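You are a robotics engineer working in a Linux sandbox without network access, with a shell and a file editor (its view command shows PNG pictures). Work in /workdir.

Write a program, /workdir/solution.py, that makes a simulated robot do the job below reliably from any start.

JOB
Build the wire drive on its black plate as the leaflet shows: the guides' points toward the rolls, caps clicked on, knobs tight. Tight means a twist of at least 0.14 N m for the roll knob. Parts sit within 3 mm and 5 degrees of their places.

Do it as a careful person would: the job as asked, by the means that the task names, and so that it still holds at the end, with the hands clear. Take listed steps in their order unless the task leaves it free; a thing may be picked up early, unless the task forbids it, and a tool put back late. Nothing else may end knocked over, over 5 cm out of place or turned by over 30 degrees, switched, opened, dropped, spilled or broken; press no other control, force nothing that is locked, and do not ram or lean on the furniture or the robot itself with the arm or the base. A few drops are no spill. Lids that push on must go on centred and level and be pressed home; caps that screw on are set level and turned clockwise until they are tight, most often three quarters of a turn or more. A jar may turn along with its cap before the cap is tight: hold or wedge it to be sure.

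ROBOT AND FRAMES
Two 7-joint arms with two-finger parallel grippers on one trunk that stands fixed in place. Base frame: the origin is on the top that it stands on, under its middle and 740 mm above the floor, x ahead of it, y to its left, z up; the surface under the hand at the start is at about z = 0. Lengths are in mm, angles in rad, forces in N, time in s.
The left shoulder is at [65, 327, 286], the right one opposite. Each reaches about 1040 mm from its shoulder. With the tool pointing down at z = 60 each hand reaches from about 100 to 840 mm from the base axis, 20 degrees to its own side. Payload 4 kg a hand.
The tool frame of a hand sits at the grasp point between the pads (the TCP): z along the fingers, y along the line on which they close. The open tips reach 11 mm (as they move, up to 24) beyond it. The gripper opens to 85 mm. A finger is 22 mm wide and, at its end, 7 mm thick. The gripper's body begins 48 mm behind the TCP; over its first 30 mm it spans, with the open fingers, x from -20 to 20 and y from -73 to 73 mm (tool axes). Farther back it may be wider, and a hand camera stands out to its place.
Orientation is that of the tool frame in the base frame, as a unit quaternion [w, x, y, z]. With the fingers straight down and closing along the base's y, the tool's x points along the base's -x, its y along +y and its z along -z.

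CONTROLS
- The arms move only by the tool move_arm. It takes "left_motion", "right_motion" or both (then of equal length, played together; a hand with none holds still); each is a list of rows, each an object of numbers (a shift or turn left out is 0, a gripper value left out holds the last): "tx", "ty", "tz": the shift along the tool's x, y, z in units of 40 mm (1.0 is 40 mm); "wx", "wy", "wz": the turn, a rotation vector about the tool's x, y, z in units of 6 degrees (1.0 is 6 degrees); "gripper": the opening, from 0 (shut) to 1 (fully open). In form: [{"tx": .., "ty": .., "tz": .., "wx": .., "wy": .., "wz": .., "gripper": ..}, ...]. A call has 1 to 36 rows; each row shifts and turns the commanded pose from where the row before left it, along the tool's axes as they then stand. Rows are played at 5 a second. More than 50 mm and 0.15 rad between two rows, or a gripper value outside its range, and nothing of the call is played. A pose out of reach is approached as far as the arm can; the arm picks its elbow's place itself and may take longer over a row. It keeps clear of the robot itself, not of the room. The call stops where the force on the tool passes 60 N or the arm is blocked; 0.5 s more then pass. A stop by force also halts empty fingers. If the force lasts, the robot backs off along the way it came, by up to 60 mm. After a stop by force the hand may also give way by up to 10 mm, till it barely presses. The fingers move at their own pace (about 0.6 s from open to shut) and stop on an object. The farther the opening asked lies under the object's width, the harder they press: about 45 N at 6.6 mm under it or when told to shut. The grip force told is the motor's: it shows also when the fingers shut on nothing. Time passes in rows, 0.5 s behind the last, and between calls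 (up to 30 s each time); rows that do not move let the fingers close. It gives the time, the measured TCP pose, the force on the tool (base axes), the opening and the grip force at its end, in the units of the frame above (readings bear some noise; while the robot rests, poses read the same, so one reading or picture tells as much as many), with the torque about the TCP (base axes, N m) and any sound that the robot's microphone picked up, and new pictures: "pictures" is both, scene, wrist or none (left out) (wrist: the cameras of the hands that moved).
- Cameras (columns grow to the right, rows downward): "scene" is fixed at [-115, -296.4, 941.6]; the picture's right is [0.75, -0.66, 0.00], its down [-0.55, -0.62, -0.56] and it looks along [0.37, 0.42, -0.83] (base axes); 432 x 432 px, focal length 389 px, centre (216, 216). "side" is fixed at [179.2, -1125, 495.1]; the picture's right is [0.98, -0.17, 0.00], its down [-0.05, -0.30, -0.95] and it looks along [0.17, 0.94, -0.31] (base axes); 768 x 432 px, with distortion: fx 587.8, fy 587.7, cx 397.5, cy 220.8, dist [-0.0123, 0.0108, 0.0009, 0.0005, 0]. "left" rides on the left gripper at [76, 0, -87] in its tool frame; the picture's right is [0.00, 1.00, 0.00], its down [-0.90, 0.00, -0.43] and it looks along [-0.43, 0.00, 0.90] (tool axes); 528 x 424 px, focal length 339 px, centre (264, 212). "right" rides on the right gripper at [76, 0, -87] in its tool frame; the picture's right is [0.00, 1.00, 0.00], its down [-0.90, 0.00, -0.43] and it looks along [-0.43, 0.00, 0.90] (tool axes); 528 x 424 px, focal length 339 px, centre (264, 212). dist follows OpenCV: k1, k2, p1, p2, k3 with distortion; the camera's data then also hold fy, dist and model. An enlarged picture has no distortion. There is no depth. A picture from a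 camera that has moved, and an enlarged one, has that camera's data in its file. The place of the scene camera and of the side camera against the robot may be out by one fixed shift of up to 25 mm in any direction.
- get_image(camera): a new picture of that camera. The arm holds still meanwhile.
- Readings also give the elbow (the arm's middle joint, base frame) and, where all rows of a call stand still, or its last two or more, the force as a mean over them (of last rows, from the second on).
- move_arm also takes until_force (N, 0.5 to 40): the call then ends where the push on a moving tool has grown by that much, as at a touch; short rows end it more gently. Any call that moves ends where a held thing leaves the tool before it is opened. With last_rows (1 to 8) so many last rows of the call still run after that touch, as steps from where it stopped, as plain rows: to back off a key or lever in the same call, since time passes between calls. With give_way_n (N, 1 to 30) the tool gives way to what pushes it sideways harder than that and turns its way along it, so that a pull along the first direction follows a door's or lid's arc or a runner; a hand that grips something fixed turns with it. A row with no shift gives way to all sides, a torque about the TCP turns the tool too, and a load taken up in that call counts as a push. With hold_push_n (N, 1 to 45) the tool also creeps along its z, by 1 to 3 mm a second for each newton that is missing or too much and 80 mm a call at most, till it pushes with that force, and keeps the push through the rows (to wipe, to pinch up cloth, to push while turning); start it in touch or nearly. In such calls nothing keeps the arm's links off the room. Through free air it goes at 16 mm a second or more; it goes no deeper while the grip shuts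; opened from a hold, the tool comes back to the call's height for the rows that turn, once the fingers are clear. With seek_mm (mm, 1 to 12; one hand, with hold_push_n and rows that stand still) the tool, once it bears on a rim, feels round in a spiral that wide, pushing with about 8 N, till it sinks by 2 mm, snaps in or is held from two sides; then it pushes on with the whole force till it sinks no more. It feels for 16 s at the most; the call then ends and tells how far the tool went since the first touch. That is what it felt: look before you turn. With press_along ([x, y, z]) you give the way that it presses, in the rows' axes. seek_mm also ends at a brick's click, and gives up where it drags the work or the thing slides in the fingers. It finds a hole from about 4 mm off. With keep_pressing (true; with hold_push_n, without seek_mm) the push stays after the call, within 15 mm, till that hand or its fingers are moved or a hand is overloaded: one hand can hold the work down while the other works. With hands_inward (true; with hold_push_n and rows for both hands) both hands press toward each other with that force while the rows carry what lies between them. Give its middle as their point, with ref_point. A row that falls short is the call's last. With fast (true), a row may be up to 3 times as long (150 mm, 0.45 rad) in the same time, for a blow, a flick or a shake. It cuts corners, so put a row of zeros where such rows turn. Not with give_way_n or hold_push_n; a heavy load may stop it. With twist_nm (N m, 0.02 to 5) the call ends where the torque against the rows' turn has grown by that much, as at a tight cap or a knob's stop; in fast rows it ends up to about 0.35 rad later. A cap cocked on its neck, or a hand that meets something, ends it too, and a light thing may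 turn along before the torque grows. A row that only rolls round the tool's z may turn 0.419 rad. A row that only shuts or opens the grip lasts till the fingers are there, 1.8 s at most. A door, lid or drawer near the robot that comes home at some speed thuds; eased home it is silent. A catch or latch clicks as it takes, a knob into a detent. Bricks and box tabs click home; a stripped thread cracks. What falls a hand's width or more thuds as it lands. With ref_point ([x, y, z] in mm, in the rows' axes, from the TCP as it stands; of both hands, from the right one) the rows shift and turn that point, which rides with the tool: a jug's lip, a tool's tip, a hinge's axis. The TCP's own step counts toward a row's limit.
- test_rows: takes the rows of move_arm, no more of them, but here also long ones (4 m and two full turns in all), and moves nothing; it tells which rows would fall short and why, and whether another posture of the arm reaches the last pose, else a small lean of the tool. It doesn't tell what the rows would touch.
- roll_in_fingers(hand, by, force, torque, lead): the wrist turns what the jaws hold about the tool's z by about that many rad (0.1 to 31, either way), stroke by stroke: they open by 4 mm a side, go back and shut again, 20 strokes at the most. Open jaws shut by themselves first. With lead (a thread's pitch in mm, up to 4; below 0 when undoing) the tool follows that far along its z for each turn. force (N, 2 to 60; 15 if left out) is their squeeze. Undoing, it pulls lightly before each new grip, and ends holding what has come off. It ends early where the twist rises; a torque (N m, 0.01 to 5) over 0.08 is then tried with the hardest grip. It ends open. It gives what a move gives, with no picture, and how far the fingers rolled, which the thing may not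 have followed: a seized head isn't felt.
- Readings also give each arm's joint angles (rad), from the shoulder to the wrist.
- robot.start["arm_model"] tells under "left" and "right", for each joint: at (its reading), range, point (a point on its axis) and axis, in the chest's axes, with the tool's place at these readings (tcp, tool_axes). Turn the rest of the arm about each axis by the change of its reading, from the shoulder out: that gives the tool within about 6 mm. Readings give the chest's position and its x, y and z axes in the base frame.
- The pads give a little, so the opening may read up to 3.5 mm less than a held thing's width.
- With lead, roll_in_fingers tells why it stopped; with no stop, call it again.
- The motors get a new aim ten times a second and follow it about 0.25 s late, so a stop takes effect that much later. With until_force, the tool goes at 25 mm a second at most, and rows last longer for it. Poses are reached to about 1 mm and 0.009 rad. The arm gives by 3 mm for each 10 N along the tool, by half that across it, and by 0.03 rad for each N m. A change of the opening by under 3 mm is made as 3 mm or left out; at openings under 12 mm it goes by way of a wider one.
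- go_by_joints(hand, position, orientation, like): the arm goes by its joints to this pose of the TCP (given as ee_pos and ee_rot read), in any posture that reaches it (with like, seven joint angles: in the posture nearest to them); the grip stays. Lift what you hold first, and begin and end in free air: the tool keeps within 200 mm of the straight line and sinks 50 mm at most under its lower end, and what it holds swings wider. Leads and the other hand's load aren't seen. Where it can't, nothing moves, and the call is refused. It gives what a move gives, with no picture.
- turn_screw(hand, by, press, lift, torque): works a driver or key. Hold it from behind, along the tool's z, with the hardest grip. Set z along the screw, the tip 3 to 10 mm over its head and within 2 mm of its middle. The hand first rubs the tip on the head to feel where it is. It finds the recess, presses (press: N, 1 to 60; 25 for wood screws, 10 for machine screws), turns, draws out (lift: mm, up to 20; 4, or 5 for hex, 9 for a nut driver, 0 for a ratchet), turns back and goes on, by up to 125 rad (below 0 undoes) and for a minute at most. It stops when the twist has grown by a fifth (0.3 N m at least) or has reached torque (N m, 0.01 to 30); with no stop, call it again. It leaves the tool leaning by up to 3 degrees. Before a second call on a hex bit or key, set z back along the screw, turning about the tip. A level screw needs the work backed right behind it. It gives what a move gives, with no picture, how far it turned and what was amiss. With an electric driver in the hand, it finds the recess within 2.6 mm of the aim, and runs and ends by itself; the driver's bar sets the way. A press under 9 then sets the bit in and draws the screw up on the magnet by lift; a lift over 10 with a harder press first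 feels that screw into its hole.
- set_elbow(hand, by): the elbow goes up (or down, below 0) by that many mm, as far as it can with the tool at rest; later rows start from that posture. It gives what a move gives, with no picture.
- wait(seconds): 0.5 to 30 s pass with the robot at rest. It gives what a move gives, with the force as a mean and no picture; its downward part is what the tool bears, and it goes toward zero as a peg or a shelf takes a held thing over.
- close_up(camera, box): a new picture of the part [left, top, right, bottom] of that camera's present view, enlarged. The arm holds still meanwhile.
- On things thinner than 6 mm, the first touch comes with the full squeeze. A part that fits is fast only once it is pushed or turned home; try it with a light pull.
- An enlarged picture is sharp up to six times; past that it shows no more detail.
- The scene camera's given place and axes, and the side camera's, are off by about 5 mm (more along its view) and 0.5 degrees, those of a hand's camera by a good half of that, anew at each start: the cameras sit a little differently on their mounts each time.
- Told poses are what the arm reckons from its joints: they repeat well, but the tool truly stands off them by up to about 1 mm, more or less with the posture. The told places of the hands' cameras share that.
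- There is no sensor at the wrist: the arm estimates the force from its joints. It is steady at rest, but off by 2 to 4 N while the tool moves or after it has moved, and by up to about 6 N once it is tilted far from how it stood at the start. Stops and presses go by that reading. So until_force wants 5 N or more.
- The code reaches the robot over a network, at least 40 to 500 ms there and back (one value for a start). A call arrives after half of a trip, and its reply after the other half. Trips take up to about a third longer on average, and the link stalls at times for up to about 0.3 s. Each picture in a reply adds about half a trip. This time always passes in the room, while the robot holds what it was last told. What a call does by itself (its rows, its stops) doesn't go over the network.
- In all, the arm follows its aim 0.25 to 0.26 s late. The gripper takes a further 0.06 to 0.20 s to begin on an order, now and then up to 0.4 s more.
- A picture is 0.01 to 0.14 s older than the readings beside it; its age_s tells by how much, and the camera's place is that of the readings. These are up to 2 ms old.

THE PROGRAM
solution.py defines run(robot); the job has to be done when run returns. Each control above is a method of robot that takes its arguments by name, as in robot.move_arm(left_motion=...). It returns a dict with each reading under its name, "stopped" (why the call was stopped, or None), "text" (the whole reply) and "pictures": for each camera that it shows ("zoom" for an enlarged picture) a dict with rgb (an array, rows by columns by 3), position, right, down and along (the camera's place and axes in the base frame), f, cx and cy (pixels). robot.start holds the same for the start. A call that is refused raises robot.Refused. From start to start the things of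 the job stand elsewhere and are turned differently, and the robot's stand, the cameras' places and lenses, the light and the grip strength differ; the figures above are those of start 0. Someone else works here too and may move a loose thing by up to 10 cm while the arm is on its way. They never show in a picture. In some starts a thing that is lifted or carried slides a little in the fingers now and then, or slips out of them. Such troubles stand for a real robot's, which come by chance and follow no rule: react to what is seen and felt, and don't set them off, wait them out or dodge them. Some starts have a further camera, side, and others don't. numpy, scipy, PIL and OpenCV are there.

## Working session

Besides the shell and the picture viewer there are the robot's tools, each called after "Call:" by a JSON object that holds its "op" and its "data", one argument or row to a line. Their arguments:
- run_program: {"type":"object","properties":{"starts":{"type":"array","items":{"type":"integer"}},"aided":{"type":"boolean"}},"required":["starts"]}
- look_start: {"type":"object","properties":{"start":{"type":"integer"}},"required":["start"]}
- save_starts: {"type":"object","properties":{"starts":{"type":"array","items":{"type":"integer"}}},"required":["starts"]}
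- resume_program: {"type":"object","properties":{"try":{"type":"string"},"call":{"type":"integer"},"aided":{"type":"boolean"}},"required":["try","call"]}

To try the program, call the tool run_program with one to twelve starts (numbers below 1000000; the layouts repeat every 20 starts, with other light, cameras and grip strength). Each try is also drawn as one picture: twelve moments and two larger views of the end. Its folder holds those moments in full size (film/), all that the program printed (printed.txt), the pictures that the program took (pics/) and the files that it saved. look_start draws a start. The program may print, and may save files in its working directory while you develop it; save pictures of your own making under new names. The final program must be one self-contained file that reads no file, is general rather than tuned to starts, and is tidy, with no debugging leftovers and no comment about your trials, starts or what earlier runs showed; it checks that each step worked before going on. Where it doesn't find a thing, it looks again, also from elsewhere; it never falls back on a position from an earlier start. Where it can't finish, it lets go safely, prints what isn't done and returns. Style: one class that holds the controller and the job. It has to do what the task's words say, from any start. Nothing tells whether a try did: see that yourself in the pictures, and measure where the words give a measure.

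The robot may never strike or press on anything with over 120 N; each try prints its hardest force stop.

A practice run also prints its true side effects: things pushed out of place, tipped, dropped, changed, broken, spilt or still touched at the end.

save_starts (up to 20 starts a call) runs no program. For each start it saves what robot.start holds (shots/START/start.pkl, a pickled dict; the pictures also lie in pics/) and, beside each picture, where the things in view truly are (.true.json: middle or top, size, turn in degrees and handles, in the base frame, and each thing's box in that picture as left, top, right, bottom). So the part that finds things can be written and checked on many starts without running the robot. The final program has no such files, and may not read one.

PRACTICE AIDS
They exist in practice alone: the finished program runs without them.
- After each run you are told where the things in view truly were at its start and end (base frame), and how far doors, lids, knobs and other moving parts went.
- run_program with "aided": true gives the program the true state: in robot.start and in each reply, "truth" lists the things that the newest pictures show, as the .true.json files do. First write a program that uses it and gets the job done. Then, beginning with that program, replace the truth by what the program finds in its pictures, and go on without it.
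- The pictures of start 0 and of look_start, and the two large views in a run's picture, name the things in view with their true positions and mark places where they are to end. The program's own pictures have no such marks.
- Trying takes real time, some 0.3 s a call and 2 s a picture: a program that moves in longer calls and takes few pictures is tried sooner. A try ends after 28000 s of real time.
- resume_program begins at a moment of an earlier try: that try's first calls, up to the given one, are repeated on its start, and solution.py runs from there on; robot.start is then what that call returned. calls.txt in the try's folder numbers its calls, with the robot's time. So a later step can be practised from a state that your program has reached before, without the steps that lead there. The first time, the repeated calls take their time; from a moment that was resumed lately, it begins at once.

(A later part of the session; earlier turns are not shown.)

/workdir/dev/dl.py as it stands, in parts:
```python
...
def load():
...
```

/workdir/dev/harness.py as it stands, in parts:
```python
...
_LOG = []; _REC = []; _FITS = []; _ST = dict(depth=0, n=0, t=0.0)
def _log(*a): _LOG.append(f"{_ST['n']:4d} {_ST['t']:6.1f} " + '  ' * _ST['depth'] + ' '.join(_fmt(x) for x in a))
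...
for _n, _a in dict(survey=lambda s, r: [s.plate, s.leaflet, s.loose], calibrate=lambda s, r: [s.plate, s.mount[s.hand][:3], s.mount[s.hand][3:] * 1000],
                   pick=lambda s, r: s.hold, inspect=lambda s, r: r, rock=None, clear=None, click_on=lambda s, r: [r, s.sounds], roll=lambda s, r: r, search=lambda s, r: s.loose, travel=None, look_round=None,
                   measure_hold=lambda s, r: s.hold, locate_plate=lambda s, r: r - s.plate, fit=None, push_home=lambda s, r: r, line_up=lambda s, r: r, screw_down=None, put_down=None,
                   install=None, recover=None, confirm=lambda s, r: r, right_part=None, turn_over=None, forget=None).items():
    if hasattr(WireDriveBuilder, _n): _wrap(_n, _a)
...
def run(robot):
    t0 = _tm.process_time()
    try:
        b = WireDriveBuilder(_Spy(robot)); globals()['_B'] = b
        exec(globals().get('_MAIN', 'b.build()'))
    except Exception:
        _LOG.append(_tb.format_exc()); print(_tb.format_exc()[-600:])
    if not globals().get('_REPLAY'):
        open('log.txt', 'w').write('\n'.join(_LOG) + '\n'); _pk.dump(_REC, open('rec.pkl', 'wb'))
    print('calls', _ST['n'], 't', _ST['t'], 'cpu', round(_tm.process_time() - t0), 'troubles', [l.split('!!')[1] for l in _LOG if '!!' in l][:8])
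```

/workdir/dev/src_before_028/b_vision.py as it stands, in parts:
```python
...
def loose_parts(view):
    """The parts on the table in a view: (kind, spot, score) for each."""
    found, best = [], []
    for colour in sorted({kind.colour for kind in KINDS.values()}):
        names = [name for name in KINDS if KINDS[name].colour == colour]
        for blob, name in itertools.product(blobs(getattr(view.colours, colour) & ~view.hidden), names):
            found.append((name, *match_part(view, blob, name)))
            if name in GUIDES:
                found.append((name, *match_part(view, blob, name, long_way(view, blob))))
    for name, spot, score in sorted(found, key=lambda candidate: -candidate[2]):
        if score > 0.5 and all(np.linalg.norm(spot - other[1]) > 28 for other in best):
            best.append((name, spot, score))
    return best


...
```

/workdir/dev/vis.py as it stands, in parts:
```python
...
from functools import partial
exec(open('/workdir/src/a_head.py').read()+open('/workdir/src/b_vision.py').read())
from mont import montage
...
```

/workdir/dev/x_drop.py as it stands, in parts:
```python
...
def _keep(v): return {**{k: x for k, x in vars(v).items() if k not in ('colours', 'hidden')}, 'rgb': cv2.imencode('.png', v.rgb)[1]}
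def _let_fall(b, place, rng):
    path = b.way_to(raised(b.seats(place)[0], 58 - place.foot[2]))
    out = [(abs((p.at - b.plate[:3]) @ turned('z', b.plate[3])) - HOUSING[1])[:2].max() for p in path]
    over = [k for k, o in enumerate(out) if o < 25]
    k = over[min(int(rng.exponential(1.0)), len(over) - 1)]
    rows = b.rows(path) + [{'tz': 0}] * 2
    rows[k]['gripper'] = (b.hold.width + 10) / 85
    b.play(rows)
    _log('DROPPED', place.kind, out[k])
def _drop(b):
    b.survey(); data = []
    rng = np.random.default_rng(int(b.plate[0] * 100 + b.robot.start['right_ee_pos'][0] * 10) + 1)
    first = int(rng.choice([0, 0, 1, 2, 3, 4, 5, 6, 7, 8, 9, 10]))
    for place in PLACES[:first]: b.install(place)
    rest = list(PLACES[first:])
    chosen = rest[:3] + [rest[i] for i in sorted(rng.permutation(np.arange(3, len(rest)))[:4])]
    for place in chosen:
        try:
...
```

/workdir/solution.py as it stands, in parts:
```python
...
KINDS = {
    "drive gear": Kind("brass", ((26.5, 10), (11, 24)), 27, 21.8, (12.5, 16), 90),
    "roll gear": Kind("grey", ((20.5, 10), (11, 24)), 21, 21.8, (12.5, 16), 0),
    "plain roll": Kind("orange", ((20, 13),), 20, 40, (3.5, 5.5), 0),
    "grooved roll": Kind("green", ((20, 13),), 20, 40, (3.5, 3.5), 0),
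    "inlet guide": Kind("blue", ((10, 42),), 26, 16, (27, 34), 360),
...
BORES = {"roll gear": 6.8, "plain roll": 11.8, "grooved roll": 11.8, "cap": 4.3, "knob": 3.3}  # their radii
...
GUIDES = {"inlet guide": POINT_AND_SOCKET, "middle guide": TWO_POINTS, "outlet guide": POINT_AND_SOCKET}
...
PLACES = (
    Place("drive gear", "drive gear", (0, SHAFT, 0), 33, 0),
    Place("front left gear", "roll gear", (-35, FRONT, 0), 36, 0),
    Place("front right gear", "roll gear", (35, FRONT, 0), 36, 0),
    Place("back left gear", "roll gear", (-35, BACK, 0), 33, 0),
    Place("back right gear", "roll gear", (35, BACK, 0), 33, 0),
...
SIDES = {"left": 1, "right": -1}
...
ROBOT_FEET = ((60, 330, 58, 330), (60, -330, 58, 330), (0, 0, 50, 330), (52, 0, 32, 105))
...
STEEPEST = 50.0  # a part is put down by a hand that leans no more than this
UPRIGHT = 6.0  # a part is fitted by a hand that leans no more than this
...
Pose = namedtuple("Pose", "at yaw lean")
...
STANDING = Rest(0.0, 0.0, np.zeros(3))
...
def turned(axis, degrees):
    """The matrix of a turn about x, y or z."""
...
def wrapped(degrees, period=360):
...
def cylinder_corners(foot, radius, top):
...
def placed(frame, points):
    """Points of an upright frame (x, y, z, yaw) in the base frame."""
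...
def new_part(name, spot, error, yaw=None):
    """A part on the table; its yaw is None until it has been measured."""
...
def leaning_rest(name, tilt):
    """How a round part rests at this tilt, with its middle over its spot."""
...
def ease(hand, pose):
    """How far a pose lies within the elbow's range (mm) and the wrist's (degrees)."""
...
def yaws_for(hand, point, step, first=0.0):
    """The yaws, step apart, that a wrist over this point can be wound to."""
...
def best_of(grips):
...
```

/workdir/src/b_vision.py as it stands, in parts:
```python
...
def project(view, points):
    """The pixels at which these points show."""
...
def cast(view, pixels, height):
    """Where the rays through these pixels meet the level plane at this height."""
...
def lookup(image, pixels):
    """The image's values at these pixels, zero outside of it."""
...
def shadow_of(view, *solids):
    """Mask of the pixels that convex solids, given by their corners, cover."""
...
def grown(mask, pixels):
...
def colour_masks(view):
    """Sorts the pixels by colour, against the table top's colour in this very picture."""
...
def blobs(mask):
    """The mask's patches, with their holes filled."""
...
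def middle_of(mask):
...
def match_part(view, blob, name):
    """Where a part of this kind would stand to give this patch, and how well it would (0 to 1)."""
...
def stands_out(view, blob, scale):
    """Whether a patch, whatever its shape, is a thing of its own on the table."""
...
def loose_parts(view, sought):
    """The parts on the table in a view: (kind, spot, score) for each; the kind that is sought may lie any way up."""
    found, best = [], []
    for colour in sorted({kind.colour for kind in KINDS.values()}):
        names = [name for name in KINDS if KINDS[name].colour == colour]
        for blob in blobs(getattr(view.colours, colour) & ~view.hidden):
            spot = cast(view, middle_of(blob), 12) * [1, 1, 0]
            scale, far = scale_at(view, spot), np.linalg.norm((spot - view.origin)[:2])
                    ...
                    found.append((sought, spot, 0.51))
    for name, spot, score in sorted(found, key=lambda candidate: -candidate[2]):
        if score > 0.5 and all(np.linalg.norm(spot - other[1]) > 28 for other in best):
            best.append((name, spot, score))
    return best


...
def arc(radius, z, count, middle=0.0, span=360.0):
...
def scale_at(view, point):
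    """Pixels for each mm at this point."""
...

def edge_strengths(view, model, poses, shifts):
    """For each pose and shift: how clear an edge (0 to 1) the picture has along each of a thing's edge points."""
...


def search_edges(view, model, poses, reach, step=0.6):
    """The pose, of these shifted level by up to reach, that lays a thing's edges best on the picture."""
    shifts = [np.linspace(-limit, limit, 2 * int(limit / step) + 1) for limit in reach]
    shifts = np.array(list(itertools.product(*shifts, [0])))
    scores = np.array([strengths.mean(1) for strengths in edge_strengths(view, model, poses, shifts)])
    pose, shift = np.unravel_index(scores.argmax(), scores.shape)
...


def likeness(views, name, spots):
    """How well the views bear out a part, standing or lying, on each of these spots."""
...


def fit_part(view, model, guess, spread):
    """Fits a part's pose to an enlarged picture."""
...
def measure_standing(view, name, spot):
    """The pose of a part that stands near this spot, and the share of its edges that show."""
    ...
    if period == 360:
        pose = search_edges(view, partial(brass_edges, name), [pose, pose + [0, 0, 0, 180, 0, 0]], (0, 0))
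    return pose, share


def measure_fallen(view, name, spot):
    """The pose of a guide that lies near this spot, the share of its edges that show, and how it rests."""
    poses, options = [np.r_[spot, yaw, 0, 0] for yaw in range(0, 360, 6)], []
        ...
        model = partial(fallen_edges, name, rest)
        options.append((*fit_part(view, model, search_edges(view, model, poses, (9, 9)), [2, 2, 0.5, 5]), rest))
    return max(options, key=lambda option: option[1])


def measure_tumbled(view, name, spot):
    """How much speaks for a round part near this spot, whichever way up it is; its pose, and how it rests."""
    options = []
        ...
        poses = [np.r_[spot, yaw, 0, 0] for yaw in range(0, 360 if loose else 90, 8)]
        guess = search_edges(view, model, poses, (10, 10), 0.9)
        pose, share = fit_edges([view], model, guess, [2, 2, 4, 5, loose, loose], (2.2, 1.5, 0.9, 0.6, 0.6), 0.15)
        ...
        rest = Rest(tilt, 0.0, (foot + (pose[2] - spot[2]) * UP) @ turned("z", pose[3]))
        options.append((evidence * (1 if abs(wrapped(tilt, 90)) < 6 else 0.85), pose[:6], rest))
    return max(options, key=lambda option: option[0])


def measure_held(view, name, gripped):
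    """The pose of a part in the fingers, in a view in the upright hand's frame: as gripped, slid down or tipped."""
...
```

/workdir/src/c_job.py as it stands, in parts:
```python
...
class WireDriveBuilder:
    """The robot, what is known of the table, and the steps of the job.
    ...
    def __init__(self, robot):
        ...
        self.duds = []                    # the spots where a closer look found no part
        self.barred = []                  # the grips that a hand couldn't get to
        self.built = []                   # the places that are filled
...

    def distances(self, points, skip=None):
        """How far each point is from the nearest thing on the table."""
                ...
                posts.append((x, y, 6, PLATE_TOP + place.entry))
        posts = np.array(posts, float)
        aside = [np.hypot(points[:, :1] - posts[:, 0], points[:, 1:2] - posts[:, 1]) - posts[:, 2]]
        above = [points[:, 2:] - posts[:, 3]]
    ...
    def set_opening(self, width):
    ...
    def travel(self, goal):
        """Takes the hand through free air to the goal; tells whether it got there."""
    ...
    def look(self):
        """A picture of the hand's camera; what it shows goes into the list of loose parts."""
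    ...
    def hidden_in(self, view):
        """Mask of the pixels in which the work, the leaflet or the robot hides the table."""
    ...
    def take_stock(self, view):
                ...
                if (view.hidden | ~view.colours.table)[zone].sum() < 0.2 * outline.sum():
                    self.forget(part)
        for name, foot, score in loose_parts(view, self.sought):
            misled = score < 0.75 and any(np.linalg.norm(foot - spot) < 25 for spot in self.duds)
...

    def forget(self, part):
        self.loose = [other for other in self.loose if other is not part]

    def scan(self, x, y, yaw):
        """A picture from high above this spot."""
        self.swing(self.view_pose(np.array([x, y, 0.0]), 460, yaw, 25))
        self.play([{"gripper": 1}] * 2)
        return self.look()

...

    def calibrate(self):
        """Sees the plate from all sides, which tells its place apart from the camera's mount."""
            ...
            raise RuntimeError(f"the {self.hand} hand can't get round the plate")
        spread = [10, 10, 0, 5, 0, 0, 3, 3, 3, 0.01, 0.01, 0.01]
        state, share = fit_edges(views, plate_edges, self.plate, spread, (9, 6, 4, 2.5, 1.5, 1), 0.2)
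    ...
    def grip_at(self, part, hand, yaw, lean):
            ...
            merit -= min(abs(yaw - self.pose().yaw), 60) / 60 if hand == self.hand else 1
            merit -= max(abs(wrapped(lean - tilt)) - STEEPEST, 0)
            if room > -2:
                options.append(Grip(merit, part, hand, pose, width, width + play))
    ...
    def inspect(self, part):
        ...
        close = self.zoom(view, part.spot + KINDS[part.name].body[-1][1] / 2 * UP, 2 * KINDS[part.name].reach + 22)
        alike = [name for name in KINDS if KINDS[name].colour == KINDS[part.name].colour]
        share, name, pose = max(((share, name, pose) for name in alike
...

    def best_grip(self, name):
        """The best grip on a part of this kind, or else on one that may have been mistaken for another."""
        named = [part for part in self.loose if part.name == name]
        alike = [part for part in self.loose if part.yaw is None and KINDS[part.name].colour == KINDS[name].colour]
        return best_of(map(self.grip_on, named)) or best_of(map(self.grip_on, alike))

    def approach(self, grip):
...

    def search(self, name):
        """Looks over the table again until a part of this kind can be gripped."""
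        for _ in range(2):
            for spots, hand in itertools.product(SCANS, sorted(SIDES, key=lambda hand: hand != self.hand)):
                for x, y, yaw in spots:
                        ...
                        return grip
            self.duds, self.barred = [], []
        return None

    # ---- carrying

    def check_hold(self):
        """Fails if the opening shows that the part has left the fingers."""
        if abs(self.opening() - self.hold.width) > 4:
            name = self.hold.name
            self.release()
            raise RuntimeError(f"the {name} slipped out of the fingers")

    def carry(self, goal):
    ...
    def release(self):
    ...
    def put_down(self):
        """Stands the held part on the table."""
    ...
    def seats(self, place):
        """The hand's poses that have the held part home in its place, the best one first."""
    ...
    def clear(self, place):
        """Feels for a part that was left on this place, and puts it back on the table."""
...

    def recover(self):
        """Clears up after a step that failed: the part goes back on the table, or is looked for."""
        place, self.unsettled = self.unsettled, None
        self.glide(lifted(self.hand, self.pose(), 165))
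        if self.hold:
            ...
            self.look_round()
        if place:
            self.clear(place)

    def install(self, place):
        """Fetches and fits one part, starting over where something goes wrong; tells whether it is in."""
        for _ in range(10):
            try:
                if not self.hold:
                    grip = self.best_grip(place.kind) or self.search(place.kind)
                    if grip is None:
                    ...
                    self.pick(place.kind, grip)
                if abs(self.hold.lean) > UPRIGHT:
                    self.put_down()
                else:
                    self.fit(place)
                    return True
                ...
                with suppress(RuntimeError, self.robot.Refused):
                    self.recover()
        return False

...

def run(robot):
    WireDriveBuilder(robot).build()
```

```bash
cd /workdir; python3 - <<'EOF'
p='/workdir/src/b_vision.py'; s=open(p).read()
old=s[s.index('def likeness('):s.index('def fit_part(')]
new='''def find_on_plate(views, name, plate):
    """The spot on the plate where the views show a loose part, standing or lying, or None."""
    spots = placed(plate, list(itertools.product(np.arange(-100, 101, 1.5), np.arange(-70, 71, 1.5), [0])))
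    scores = []
    for tilt, period in ((0, KINDS[name].period), (90, 360)):
        model = partial(fallen_edges, name, leaning_rest(name, tilt)._replace(twist=tilt))
        poses = [np.r_[plate[:3], yaw, 0, 0] for yaw in range(0, period or 1, 12)]
        scores.append([[(clear - 0.2).sum(1) for clear in edge_strengths(view, model, poses, spots - plate[:3])]
                       for view in views])
    scores = np.maximum(np.hstack(scores), 0).sum(0).max(0)
    best = spots[scores.argmax()]
    return best if scores.max() > 1.3 * scores[np.linalg.norm(spots - best, axis=1) > 20].max() + 12 else None


'''
s=s.replace(old,new)
old=s[s.index('def measure_held('):s.index('def measure_held(')]
s=s.replace('''def measure_held(''','''def identify(view, name, spot):
    """The kind, pose and rest of the part near this spot, which was taken for this kind, or None."""
    alike = [other for other in KINDS if KINDS[other].colour == KINDS[name].colour]
    name, pose, share = max(((name, *measure_standing(view, name, spot)) for name in alike), key=lambda r: r[2])
    if name in GUIDES and share < 0.85:
        *fallen, fallen_share = measure_fallen(view, name, spot)
        if fallen_share > max(share, 0.62):
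            return name, *fallen
    elif share < 0.8:
        other, *tumbled, evidence = max(((name, *measure_tumbled(view, name, spot)) for name in alike),
                                        key=lambda r: r[3])
        if evidence > 18 and (tumbled[1].tilt > 20 or share < 0.62):
            return other, *tumbled
    return (name, pose, STANDING) if share > 0.62 else None


def measure_held(''')
s=s.replace('''    """The pose of a guide that lies near this spot, the share of its edges that show, and how it rests."""''','''    """The pose of a guide that lies near this spot, how it rests, and the share of its edges that show."""''')
s=s.replace('''        options.append((*fit_part(view, model, search_edges(view, model, poses, (9, 9)), [2, 2, 0.5, 5]), rest))
    return max(options, key=lambda option: option[1])
''','''        pose, share = fit_part(view, model, search_edges(view, model, poses, (9, 9)), [2, 2, 0.5, 5])
        options.append((pose, rest, share))
    return max(options, key=lambda option: option[2])
''')
s=s.replace('''    """How much speaks for a round part near this spot, whichever way up it is; its pose, and how it rests."""''','''    """The pose of a round part near this spot, whichever way up it is, how it rests, and how much speaks for it."""''')
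s=s.replace('''        options.append((evidence * (1 if abs(wrapped(tilt, 90)) < 6 else 0.85), pose[:6], rest))
    return max(options, key=lambda option: option[0])
''','''        options.append((pose[:6], rest, evidence * (1 if abs(wrapped(tilt, 90)) < 6 else 0.85)))
    return max(options, key=lambda option: option[2])
''')
s=s.replace('''        pose = search_edges(view, partial(brass_edges, name), [pose, pose + [0, 0, 0, 180, 0, 0]], (0, 0))
    return pose, share
''','''        pose = search_edges(view, partial(brass_edges, name), [pose, pose + [0, 0, 0, 180, 0, 0]], (0, 0))
    if name == "cap":  # upside down, it has the same outline but shows its bore
        bore = next(edge_strengths(view, lambda eye: [arc(BORES[name], 15, 30)], [pose], level_grid((1.8, 1.8), 0.4)))
        share *= bore.mean(1).max() < 0.3
    return pose, share
''')
s=s.replace('''    shifts = [np.linspace(-limit, limit, 2 * int(limit / step) + 1) for limit in reach]
    shifts = np.array(list(itertools.product(*shifts, [0])))
''','''    shifts = level_grid(reach, step)
''')
s=s.replace('''    spots = placed(plate, list(itertools.product(np.arange(-100, 101, 1.5), np.arange(-70, 71, 1.5), [0])))
    scores = []
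''','''    spots, scores = placed(plate, level_grid((100, 70), 1.5)), []
''')
s=s.replace('''def edge_strengths(''','''def level_grid(reach, step):
    """Level shifts, about step apart, up to reach in x and y."""
    ranges = [np.linspace(-limit, limit, 2 * int(limit / step) + 1) for limit in reach]
    return np.array(list(itertools.product(*ranges, [0])))


def edge_strengths(''')
open(p,'w').write(s)

p='/workdir/src/c_job.py'; s=open(p).read()
s=s.replace('''        self.barred = []  ''','''        self.sought = None                # the kind that has gone astray, and may lie any way up
        self.barred = []  ''',1)
old=s[s.index('    def distances('):s.index('        posts = np.array(posts, float)')]
new='''    def fittings(self):
        """What stands on the plate, as upright cylinders (foot, radius, height): parts, bare shafts and sockets."""
        for place in PLACES:
            foot, body = placed(self.plate, place.foot), KINDS[place.kind].body
            if place in self.built:
                yield from ((foot, *cylinder) for cylinder in body)
            elif place.foot[2] == 0:
                yield foot, body[0][0] + 3 if place.kind in GUIDES else 6, place.entry

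    def distances(self, points, skip=None):
        """How far each point is from the nearest thing on the table."""
        things = list(self.fittings())
        for part in self.loose:
            kind = KINDS[part.name]
            more = [(kind.reach, 23)] if part.name in GUIDES else [(kind.reach, 2 * kind.reach)] * (part.rest.tilt > 0)
            if part is not skip:
                things += [(part.spot, *cylinder) for cylinder in [*kind.body, *more]]
'''
s=s.replace(old,new)
s=s.replace("        posts = np.array(posts, float)\n","        posts = np.array([*ROBOT_FEET, *((x, y, radius, z + top) for (x, y, z), radius, top in things)])\n")
old=s[s.index('    def calibrate('):s.index('        spread = [10, 10')]
new='''    def circle_plate(self):
        """Pictures of the plate from all sides."""
        views = []
        for yaw in yaws_for(self.hand, self.plate[:3], 90, self.plate[3] + 45)[::SIDES[self.hand]]:
            aside = 40 if len(views) % 2 else -40
            pose = Pose(self.plate[:3] + turned("z", yaw) @ [12, aside, 160], yaw, 0.0)
            if ease(self.hand, pose) > 0 and self.travel(pose):
                self.reading = self.robot.wait(seconds=0.5)
                views.append(self.look())
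        if len(views) < 2:
            raise RuntimeError(f"the {self.hand} hand can't get round the plate")
        return views

    def calibrate(self):
        """Sees the plate from all sides, which tells its place apart from the camera's mount."""
        views = self.circle_plate()
'''
s=s.replace(old,new)
old=s[s.index('        alike = [name for name in KINDS if'):s.index('    def best_grip(')]
new='''        found = identify(close, part.name, part.spot)
        self.loose = [other for other in self.loose if np.linalg.norm(other.spot - part.spot) > 28]
        if found is None:
            self.duds.append(part.spot)
            return False
        part.name, pose, part.rest = found
        part.spot, part.yaw = np.r_[pose[:2], part.spot[2]], pose[3]
        part.votes, part.error = Counter({part.name: 10}), 0.5
        self.loose.append(part)
        return True

'''
s=s.replace(old,new)
s=s.replace('''            merit -= max(abs(wrapped(lean - tilt)) - STEEPEST, 0)
''','''            merit -= max(abs(wrapped(lean - tilt)) - STEEPEST, 0)
''')
s=s.replace('''        return best_of(map(self.grip_on, named)) or best_of(map(self.grip_on, alike))
''','''        in_the_way = [part for part in named if part.spot[2] > 0]
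        return next(filter(None, (best_of(map(self.grip_on, parts)) for parts in (in_the_way, named, alike))), None)
''')
s=s.replace('''        """The best grip on a part of this kind, or else on one that may have been mistaken for another."""''','''        """The best grip on a part of this kind: on the plate, on the table, or one that may have been misnamed."""''')
s=s.replace('''    def search(self, name):
        """Looks over the table again until a part of this kind can be gripped."""
        for _ in range(2):
''','''    def search_plate(self, name):
        """Looks on and round the plate for a part that may have fallen there."""
        self.set_opening(85)
        views = self.circle_plate()
        for view in views:
            view.fingers |= shadow_of(view, *(cylinder_corners(*cylinder) for cylinder in self.fittings()))
        spot = find_on_plate(views, name, self.plate)
        if spot is not None:
            self.loose.append(new_part(name, spot, 2.0))

    def search(self, name):
        """Looks over the table again until a part of this kind can be gripped."""
        self.sought = name
        for _ in range(2):
''')
s=s.replace('''            self.duds, self.barred = [], []
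        return None
''','''            self.duds, self.barred = [], []
            self.search_plate(name)
        return self.best_grip(name)
''')
s=s.replace('''        name = self.hold.name
        self.release()
        self.loose.append(new_part(name, spot, 3.0))
''','''        self.loose.append(new_part(self.hold.name, spot, 3 + abs(self.hold.lean - pose.lean) / 4))
        self.release()
''')
s=s.replace('''    def recover(self):
        """Clears up after a step that failed: the part goes back on the table, or is looked for."""
        place, self.unsettled = self.unsettled, None
''','''    def recover(self, name):
        """Clears up after a step that failed: the part goes back on the table, or is looked for."""
        place, self.unsettled, self.sought = self.unsettled, None, name
''')
s=s.replace('''        if place:
            self.clear(place)
''','''        if place:
            self.clear(place)
        wanted = sum(other.kind == name and other not in self.built for other in PLACES)
        if sum(part.name == name for part in self.loose) < wanted:
            self.search_plate(name)
''')
s=s.replace("                    self.recover()\n","                    self.recover(place.kind)\n")
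s=s.replace('''        for _ in range(10):
            try:
                if not self.hold:
''','''        self.sought = None
        for _ in range(14):
            try:
                if not self.hold:
''')
s=s.replace('''                if abs(self.hold.lean) > UPRIGHT:
                    self.put_down()
''','''                if abs(self.hold.lean) > UPRIGHT:
                    self.sought = place.kind
                    self.put_down()
''')
open(p,'w').write(s)
EOF
dev/build.sh final; ls data; cat > /tmp/e8.py <<'EOF'
import os; os.environ['OMP_NUM_THREADS']='1'; os.environ['OPENBLAS_NUM_THREADS']='1'
import sys,time; sys.path.insert(0,'/workdir/dev')
from dl import *
from solution import *
from multiprocessing import Pool
np.set_printoptions(suppress=True,precision=0,linewidth=200)
cv2.setNumThreads(1)
D=load()
def job(i):
    d=D[i]
    if d['centre'] is None or d['centre'][2]>45: return None
    b=WireDriveBuilder.__new__(WireDriveBuilder); b.plate,b.leaflet=d['plate'],d['leaflet']; b.built=[p for p in PLACES if p.name in d['built']]
    out=[]; false=[]
    known=[s for n,s in d['loose']]+[e['centre'] for e in D if e['run']==d['run'] and e['centre'] is not None]
    for v in d['views']:
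        v.fingers=grown(v.fingers,2); v.colours=colour_masks(v); v.hidden=b.hidden_in(v)
        F=loose_parts(v,d['name']); q=project(v,d['centre'])
        m=[f for f in F if np.linalg.norm((f[1]-d['centre'])[:2])<25]
        out.append('hid' if not lookup(~v.hidden,q) and not m else 'MISS' if not m else f"{m[0][0] if m[0][0]!=d['name'] else ''}{m[0][2]:.2f}/{np.linalg.norm((m[0][1]-d['centre'])[:2]):.0f}")
        false+=[f[1][:2] for f in F if f[2]==0.51 and all(np.linalg.norm((f[1]-s)[:2])>28 for s in known)]
    if d['tilt'] or false or not any(o[0]=='0' for o in out): return f"{i} {d['name']} {d['tilt']} {' '.join(out)} {false or ''}"
if __name__=='__main__':
    with Pool(2) as P: print('\n'.join(filter(None,P.map(job,range(len(D)),1))))
EOF
timeout 575 python3 /tmp/e8.py
```

```text
1544 solution.py
confirms.pkl
f29.pkl
fits_012.pkl
fits_013_start1.pkl
fits_013_start2.pkl
fits_013_start3.pkl
fits_013_start4.pkl
fits_015_start10.pkl
fits_015_start11.pkl
fits_015_start12.pkl
fits_015_start13.pkl
fits_015_start14.pkl
fits_015_start15.pkl
fits_015_start16.pkl
fits_015_start5.pkl
fits_015_start6.pkl
fits_015_start7.pkl
fits_015_start8.pkl
fits_015_start9.pkl
fits_018_start17.pkl
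fits_018_start18.pkl
fits_018_start20.pkl
fits_018_start21.pkl
fits_018_start22.pkl
fits_018_start23.pkl
fits_018_start24.pkl
fits_018_start26.pkl
fits_018_start29.pkl
fits_018_start34.pkl
fits_018_start35.pkl
fits_018_start39.pkl
fits_019_start20.pkl
fits_019_start29.pkl
fits_019_start38.pkl
fits_019_start45.pkl
fits_019_start47.pkl
fits_019_start48.pkl
fits_019_start49.pkl
fits_019_start50.pkl
fits_019_start51.pkl
fits_019_start52.pkl
fits_019_start53.pkl
fits_019_start56.pkl
retakes.pkl
views_011.pkl
views_013_4.pkl
views_015_10.pkl
views_015_11.pkl
views_015_12.pkl
views_015_13.pkl
views_015_14.pkl
views_015_15.pkl
views_015_16.pkl
views_015_5.pkl
views_015_6.pkl
views_015_7.pkl
views_015_8.pkl
views_015_9.pkl
views_020_0.pkl
views_020_1.pkl
views_020_2.pkl
views_020_3.pkl
1 plain roll 180 hid hid 0.78/1 
3 grooved roll 90 hid hid hid 
7 roll gear 90 hid hid hid 
10 cap 180 hid hid hid 
13 plain roll 180 0.62/2 hid 0.87/2 
15 grooved roll 31 hid 0.88/2 MISS 
16 grooved roll 90 0.52/9 0.59/7 hid 
18 cap 180 MISS MISS hid 
19 knob 94 0.51/5 0.66/2 hid 
23 plain roll 0 hid hid hid 
24 inlet guide 90 0.52/18 0.70/13 hid 
25 middle guide 90 0.66/20 0.51/12 0.51/5 
27 plain roll 174 0.78/3 0.83/3 hid 
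29 middle guide 90 roll gear0.54/4 0.51/2 hid 
36 inlet guide 90 0.51/10 0.51/8 hid 
37 knob 180 hid 0.88/3 0.85/3 
38 drive gear 180 0.81/10 0.82/7 hid 
40 roll gear 0 hid hid hid 
41 roll gear 0 hid hid hid 
46 grooved roll 180 0.51/14 0.51/9 0.51/9 
47 grooved roll 180 0.52/4 hid 0.56/2 
48 outlet guide 90 0.78/11 hid hid 
50 cap 180 0.78/1 0.72/1 0.80/2 
52 roll gear 0 0.97/1 0.51/3 0.85/1 [array([-69., 128.]), array([ -71., -126.])]
55 knob 94 0.73/1 0.77/2 0.68/1 
57 roll gear 0 0.93/1 0.93/1 0.86/2 [array([-72., 126.]), array([ -73., -118.])]
58 roll gear 56 0.67/17 0.75/23 0.60/16 
59 roll gear 20 0.92/2 0.76/4 0.86/5 [array([468., -83.]), array([401., 105.])]
63 knob 180 0.88/2 0.86/3 roll gear0.66/7 [array([ 424., -505.]), array([ 742., -344.])]
64 knob 94 0.78/1 0.82/2 0.70/1 
65 knob 94 0.83/1 0.90/1 0.73/1 
70 roll gear 0 0.92/1 0.90/1 0.90/1 [array([789., 379.])]
72 drive gear 180 0.91/1 0.82/5 0.82/6 
73 roll gear 90 0.53/3 0.51/5 0.51/6 [array([392., 174.]), array([387., 162.])]
76 cap 90 0.65/1 0.74/4 0.74/4 
77 knob 93 0.80/0 0.84/0 0.80/2 [array([341., 162.]), array([135., 239.])]
78 plain roll 90 0.51/0 0.75/8 0.51/5 
79 grooved roll 90 0.51/0 0.77/8 0.51/5 
80 drive gear 90 0.51/4 0.68/6 0.56/14 
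81 roll gear 90 0.52/4 0.59/11 0.58/15 
82 roll gear 90 knob0.68/6 0.51/14 knob0.58/9 [array([382., 104.])]
83 roll gear 180 0.95/0 0.92/8 0.76/6 
84 cap 90 hid 
87 roll gear 18 0.51/18 0.51/22 0.51/15 
88 roll gear 90 0.53/3 0.65/9 0.75/9 
89 cap 90 0.65/1 0.79/3 0.60/3 
90 knob 93 0.77/1 0.89/0 0.79/2 [array([ 435., -507.])]
91 knob 93 0.75/1 0.77/2 0.77/1 
92 plain roll 90 0.51/0 0.69/8 0.63/7 
93 grooved roll 90 0.51/1 0.63/8 0.56/7 
94 roll gear 90 0.53/4 0.51/6 0.57/5 
96 roll gear 90 0.51/5 0.59/0 knob0.61/8 [array([-67., -60.])]
99 cap 180 0.80/2 0.91/1 0.87/1 
100 knob 93 0.77/2 0.84/2 0.71/1 
101 plain roll 90 0.51/1 0.73/6 0.59/6 
102 grooved roll 36 0.96/2 0.85/2 0.89/4 
```

```bash
cd /workdir; python3 - <<'EOF'
p='/workdir/src/b_vision.py'; s=open(p).read()
old=s[s.index('        for blob in blobs(getattr(view.colours, colour) & ~view.hidden):'):s.index('    for name, spot, score in sorted(found')]
new='''        for blob, name in itertools.product(blobs(getattr(view.colours, colour) & ~view.hidden), names):
            middle = cast(view, middle_of(blob), 12) * [1, 1, 0]
            scale, far = scale_at(view, middle), np.linalg.norm((middle - view.origin)[:2])
            if view.origin[2] > 0.75 * far and 90 < blob.sum() / scale ** 2 < 4500:
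                spot, score = match_part(view, blob, name)
                if name == sought and score < 0.72 and stands_out(view, blob, scale):
                    spot, score = middle, max(score, 0.51)
                found.append((name, spot, score))
'''
s=s.replace(old,new)
s=s.replace("search_edges(view, model, poses, (9, 9)), [2, 2, 0.5, 5])","search_edges(view, model, poses, (14, 14), 0.9), [2, 2, 0.5, 5])")
s=s.replace("search_edges(view, model, poses, (10, 10), 0.9)","search_edges(view, model, poses, (14, 14), 0.9)")
open(p,'w').write(s)
p='/workdir/src/c_job.py'; s=open(p).read()
s=s.replace('''        if spot is not None:
            self.loose.append(new_part(name, spot, 2.0))
''','''        if spot is not None:
            self.note(new_part(name, spot, 2.0))
''')
s=s.replace('''    def forget(self, part):
        self.loose = [other for other in self.loose if other is not part]
''','''    def forget(self, part):
        """Drops a part from the list, with whatever else is listed on its spot."""
        self.loose = [other for other in self.loose if np.linalg.norm(other.spot - part.spot) > 20]

    def note(self, part):
        self.forget(part)
        self.loose.append(part)
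''')
s=s.replace('''        self.loose = [other for other in self.loose if np.linalg.norm(other.spot - part.spot) > 28]
        if found is None:''','''        self.forget(part)
        if found is None:''')
s=s.replace('''        part.votes, part.error = Counter({part.name: 10}), 0.5
        self.loose.append(part)
''','''        part.votes, part.error = Counter({part.name: 10}), 0.5
        self.note(part)
''')
open(p,'w').write(s)
p='/workdir/dev/harness.py'; s=open(p).read()
s=s.replace("right_part=None, turn_over=None, forget=None","search_plate=lambda s, r: [p for p in s.loose if p.spot[2] > 0], grasp=lambda s, r: s.hold")
s=s.replace("inspect=lambda s, r: r,","inspect=lambda s, r: [r, s.loose[-1]],")
s=s.replace("def run(robot):","""_mt = measure_tumbled
def measure_tumbled(view, name, spot):
    n = len(_LOG), len(_FITS); r = _mt(view, name, spot); del _LOG[n[0]:], _FITS[n[1]:]
    _log('tumbled', name, r[0], 'tilt', r[1].tilt, 'evidence', r[2]); return r
def run(robot):""")
s=s.replace("""[l.split('!!')[1] for l in _LOG if '!!' in l][:8]""","""[l.split('!!')[1] for l in _LOG if '!!' in l][:0]""")
open(p,'w').write(s)
s=open('/workdir/dev/x_drop.py').read()
s=s[s.index('def _let_fall'):s.index('def _drop(b)')]+'''_line_up = WireDriveBuilder.line_up; _DONE = {}
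def _sab(self, place):
    rng = _DONE.setdefault('rng', np.random.default_rng(int(self.plate[0] * 100 + self.robot.start['right_ee_pos'][0] * 10) + _SEED))
    if place not in _DONE:
        _DONE[place] = 1
        if rng.random() < _PROB and self.seats(place):
            _let_fall(self, place, rng); self.check_hold()
    return _line_up(self, place)
WireDriveBuilder.line_up = _sab
_SEED, _PROB = 5, 0.4
import builtins
def print(*a):
    if not str(a[0]).startswith('Starting'): builtins.print(*a)
'''
open('/workdir/dev/x_recover.py','w').write(s)
EOF
dev/build.sh dev/x_recover.py
cat > dev/story.py <<'EOF'
import sys,glob,re
for d in sorted(glob.glob(f'/workdir/runs/{sys.argv[1]}*')):
    L=open(d+'/log.txt').read().split('\n'); out=[]; on=False; last=''
    for k,l in enumerate(L):
        w=l.split()
        if len(w)<3: continue
        t=' '.join(w[2:])
        if w[2]=='INSTALL':
            if on: print('  ',' | '.join(out))
            out=[w[0]+' '+t[8:]]; on=False
        elif w[2]=='DROPPED': on=True; out.append('drop%.0f'%float(w[-1]))
        elif w[2]=='!!':
            on=True
            if t!=last: out.append(w[0]+':'+t[3:].replace('out of the fingers','').replace('the ','')[-34:])
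            last=t; continue
        elif w[2] in('SEARCH','SEARCH_PLATE','PUT_DOWN','CLEAR','ROCK'): out.append(w[2].lower()); on=True
        elif w[2]=='tumbled': out.append('T(%s %.0f e%.0f)'%(t.split('[')[0][8:].strip()[-4:],float(w[-3]),float(w[-1]))); on=True
        elif w[2]=='=' and t.startswith('= [<') and 'SEARCH_PLATE' in ' '.join(x for x in L[max(0,k-30):k]) and len(t)<50: out.append('onplate')
        if w[2] not in('>','='): last=''
    if on: print('  ',' | '.join(out))
    print(d[-11:],L[-2][:12])
EOF
```

```text
1649 solution.py
```

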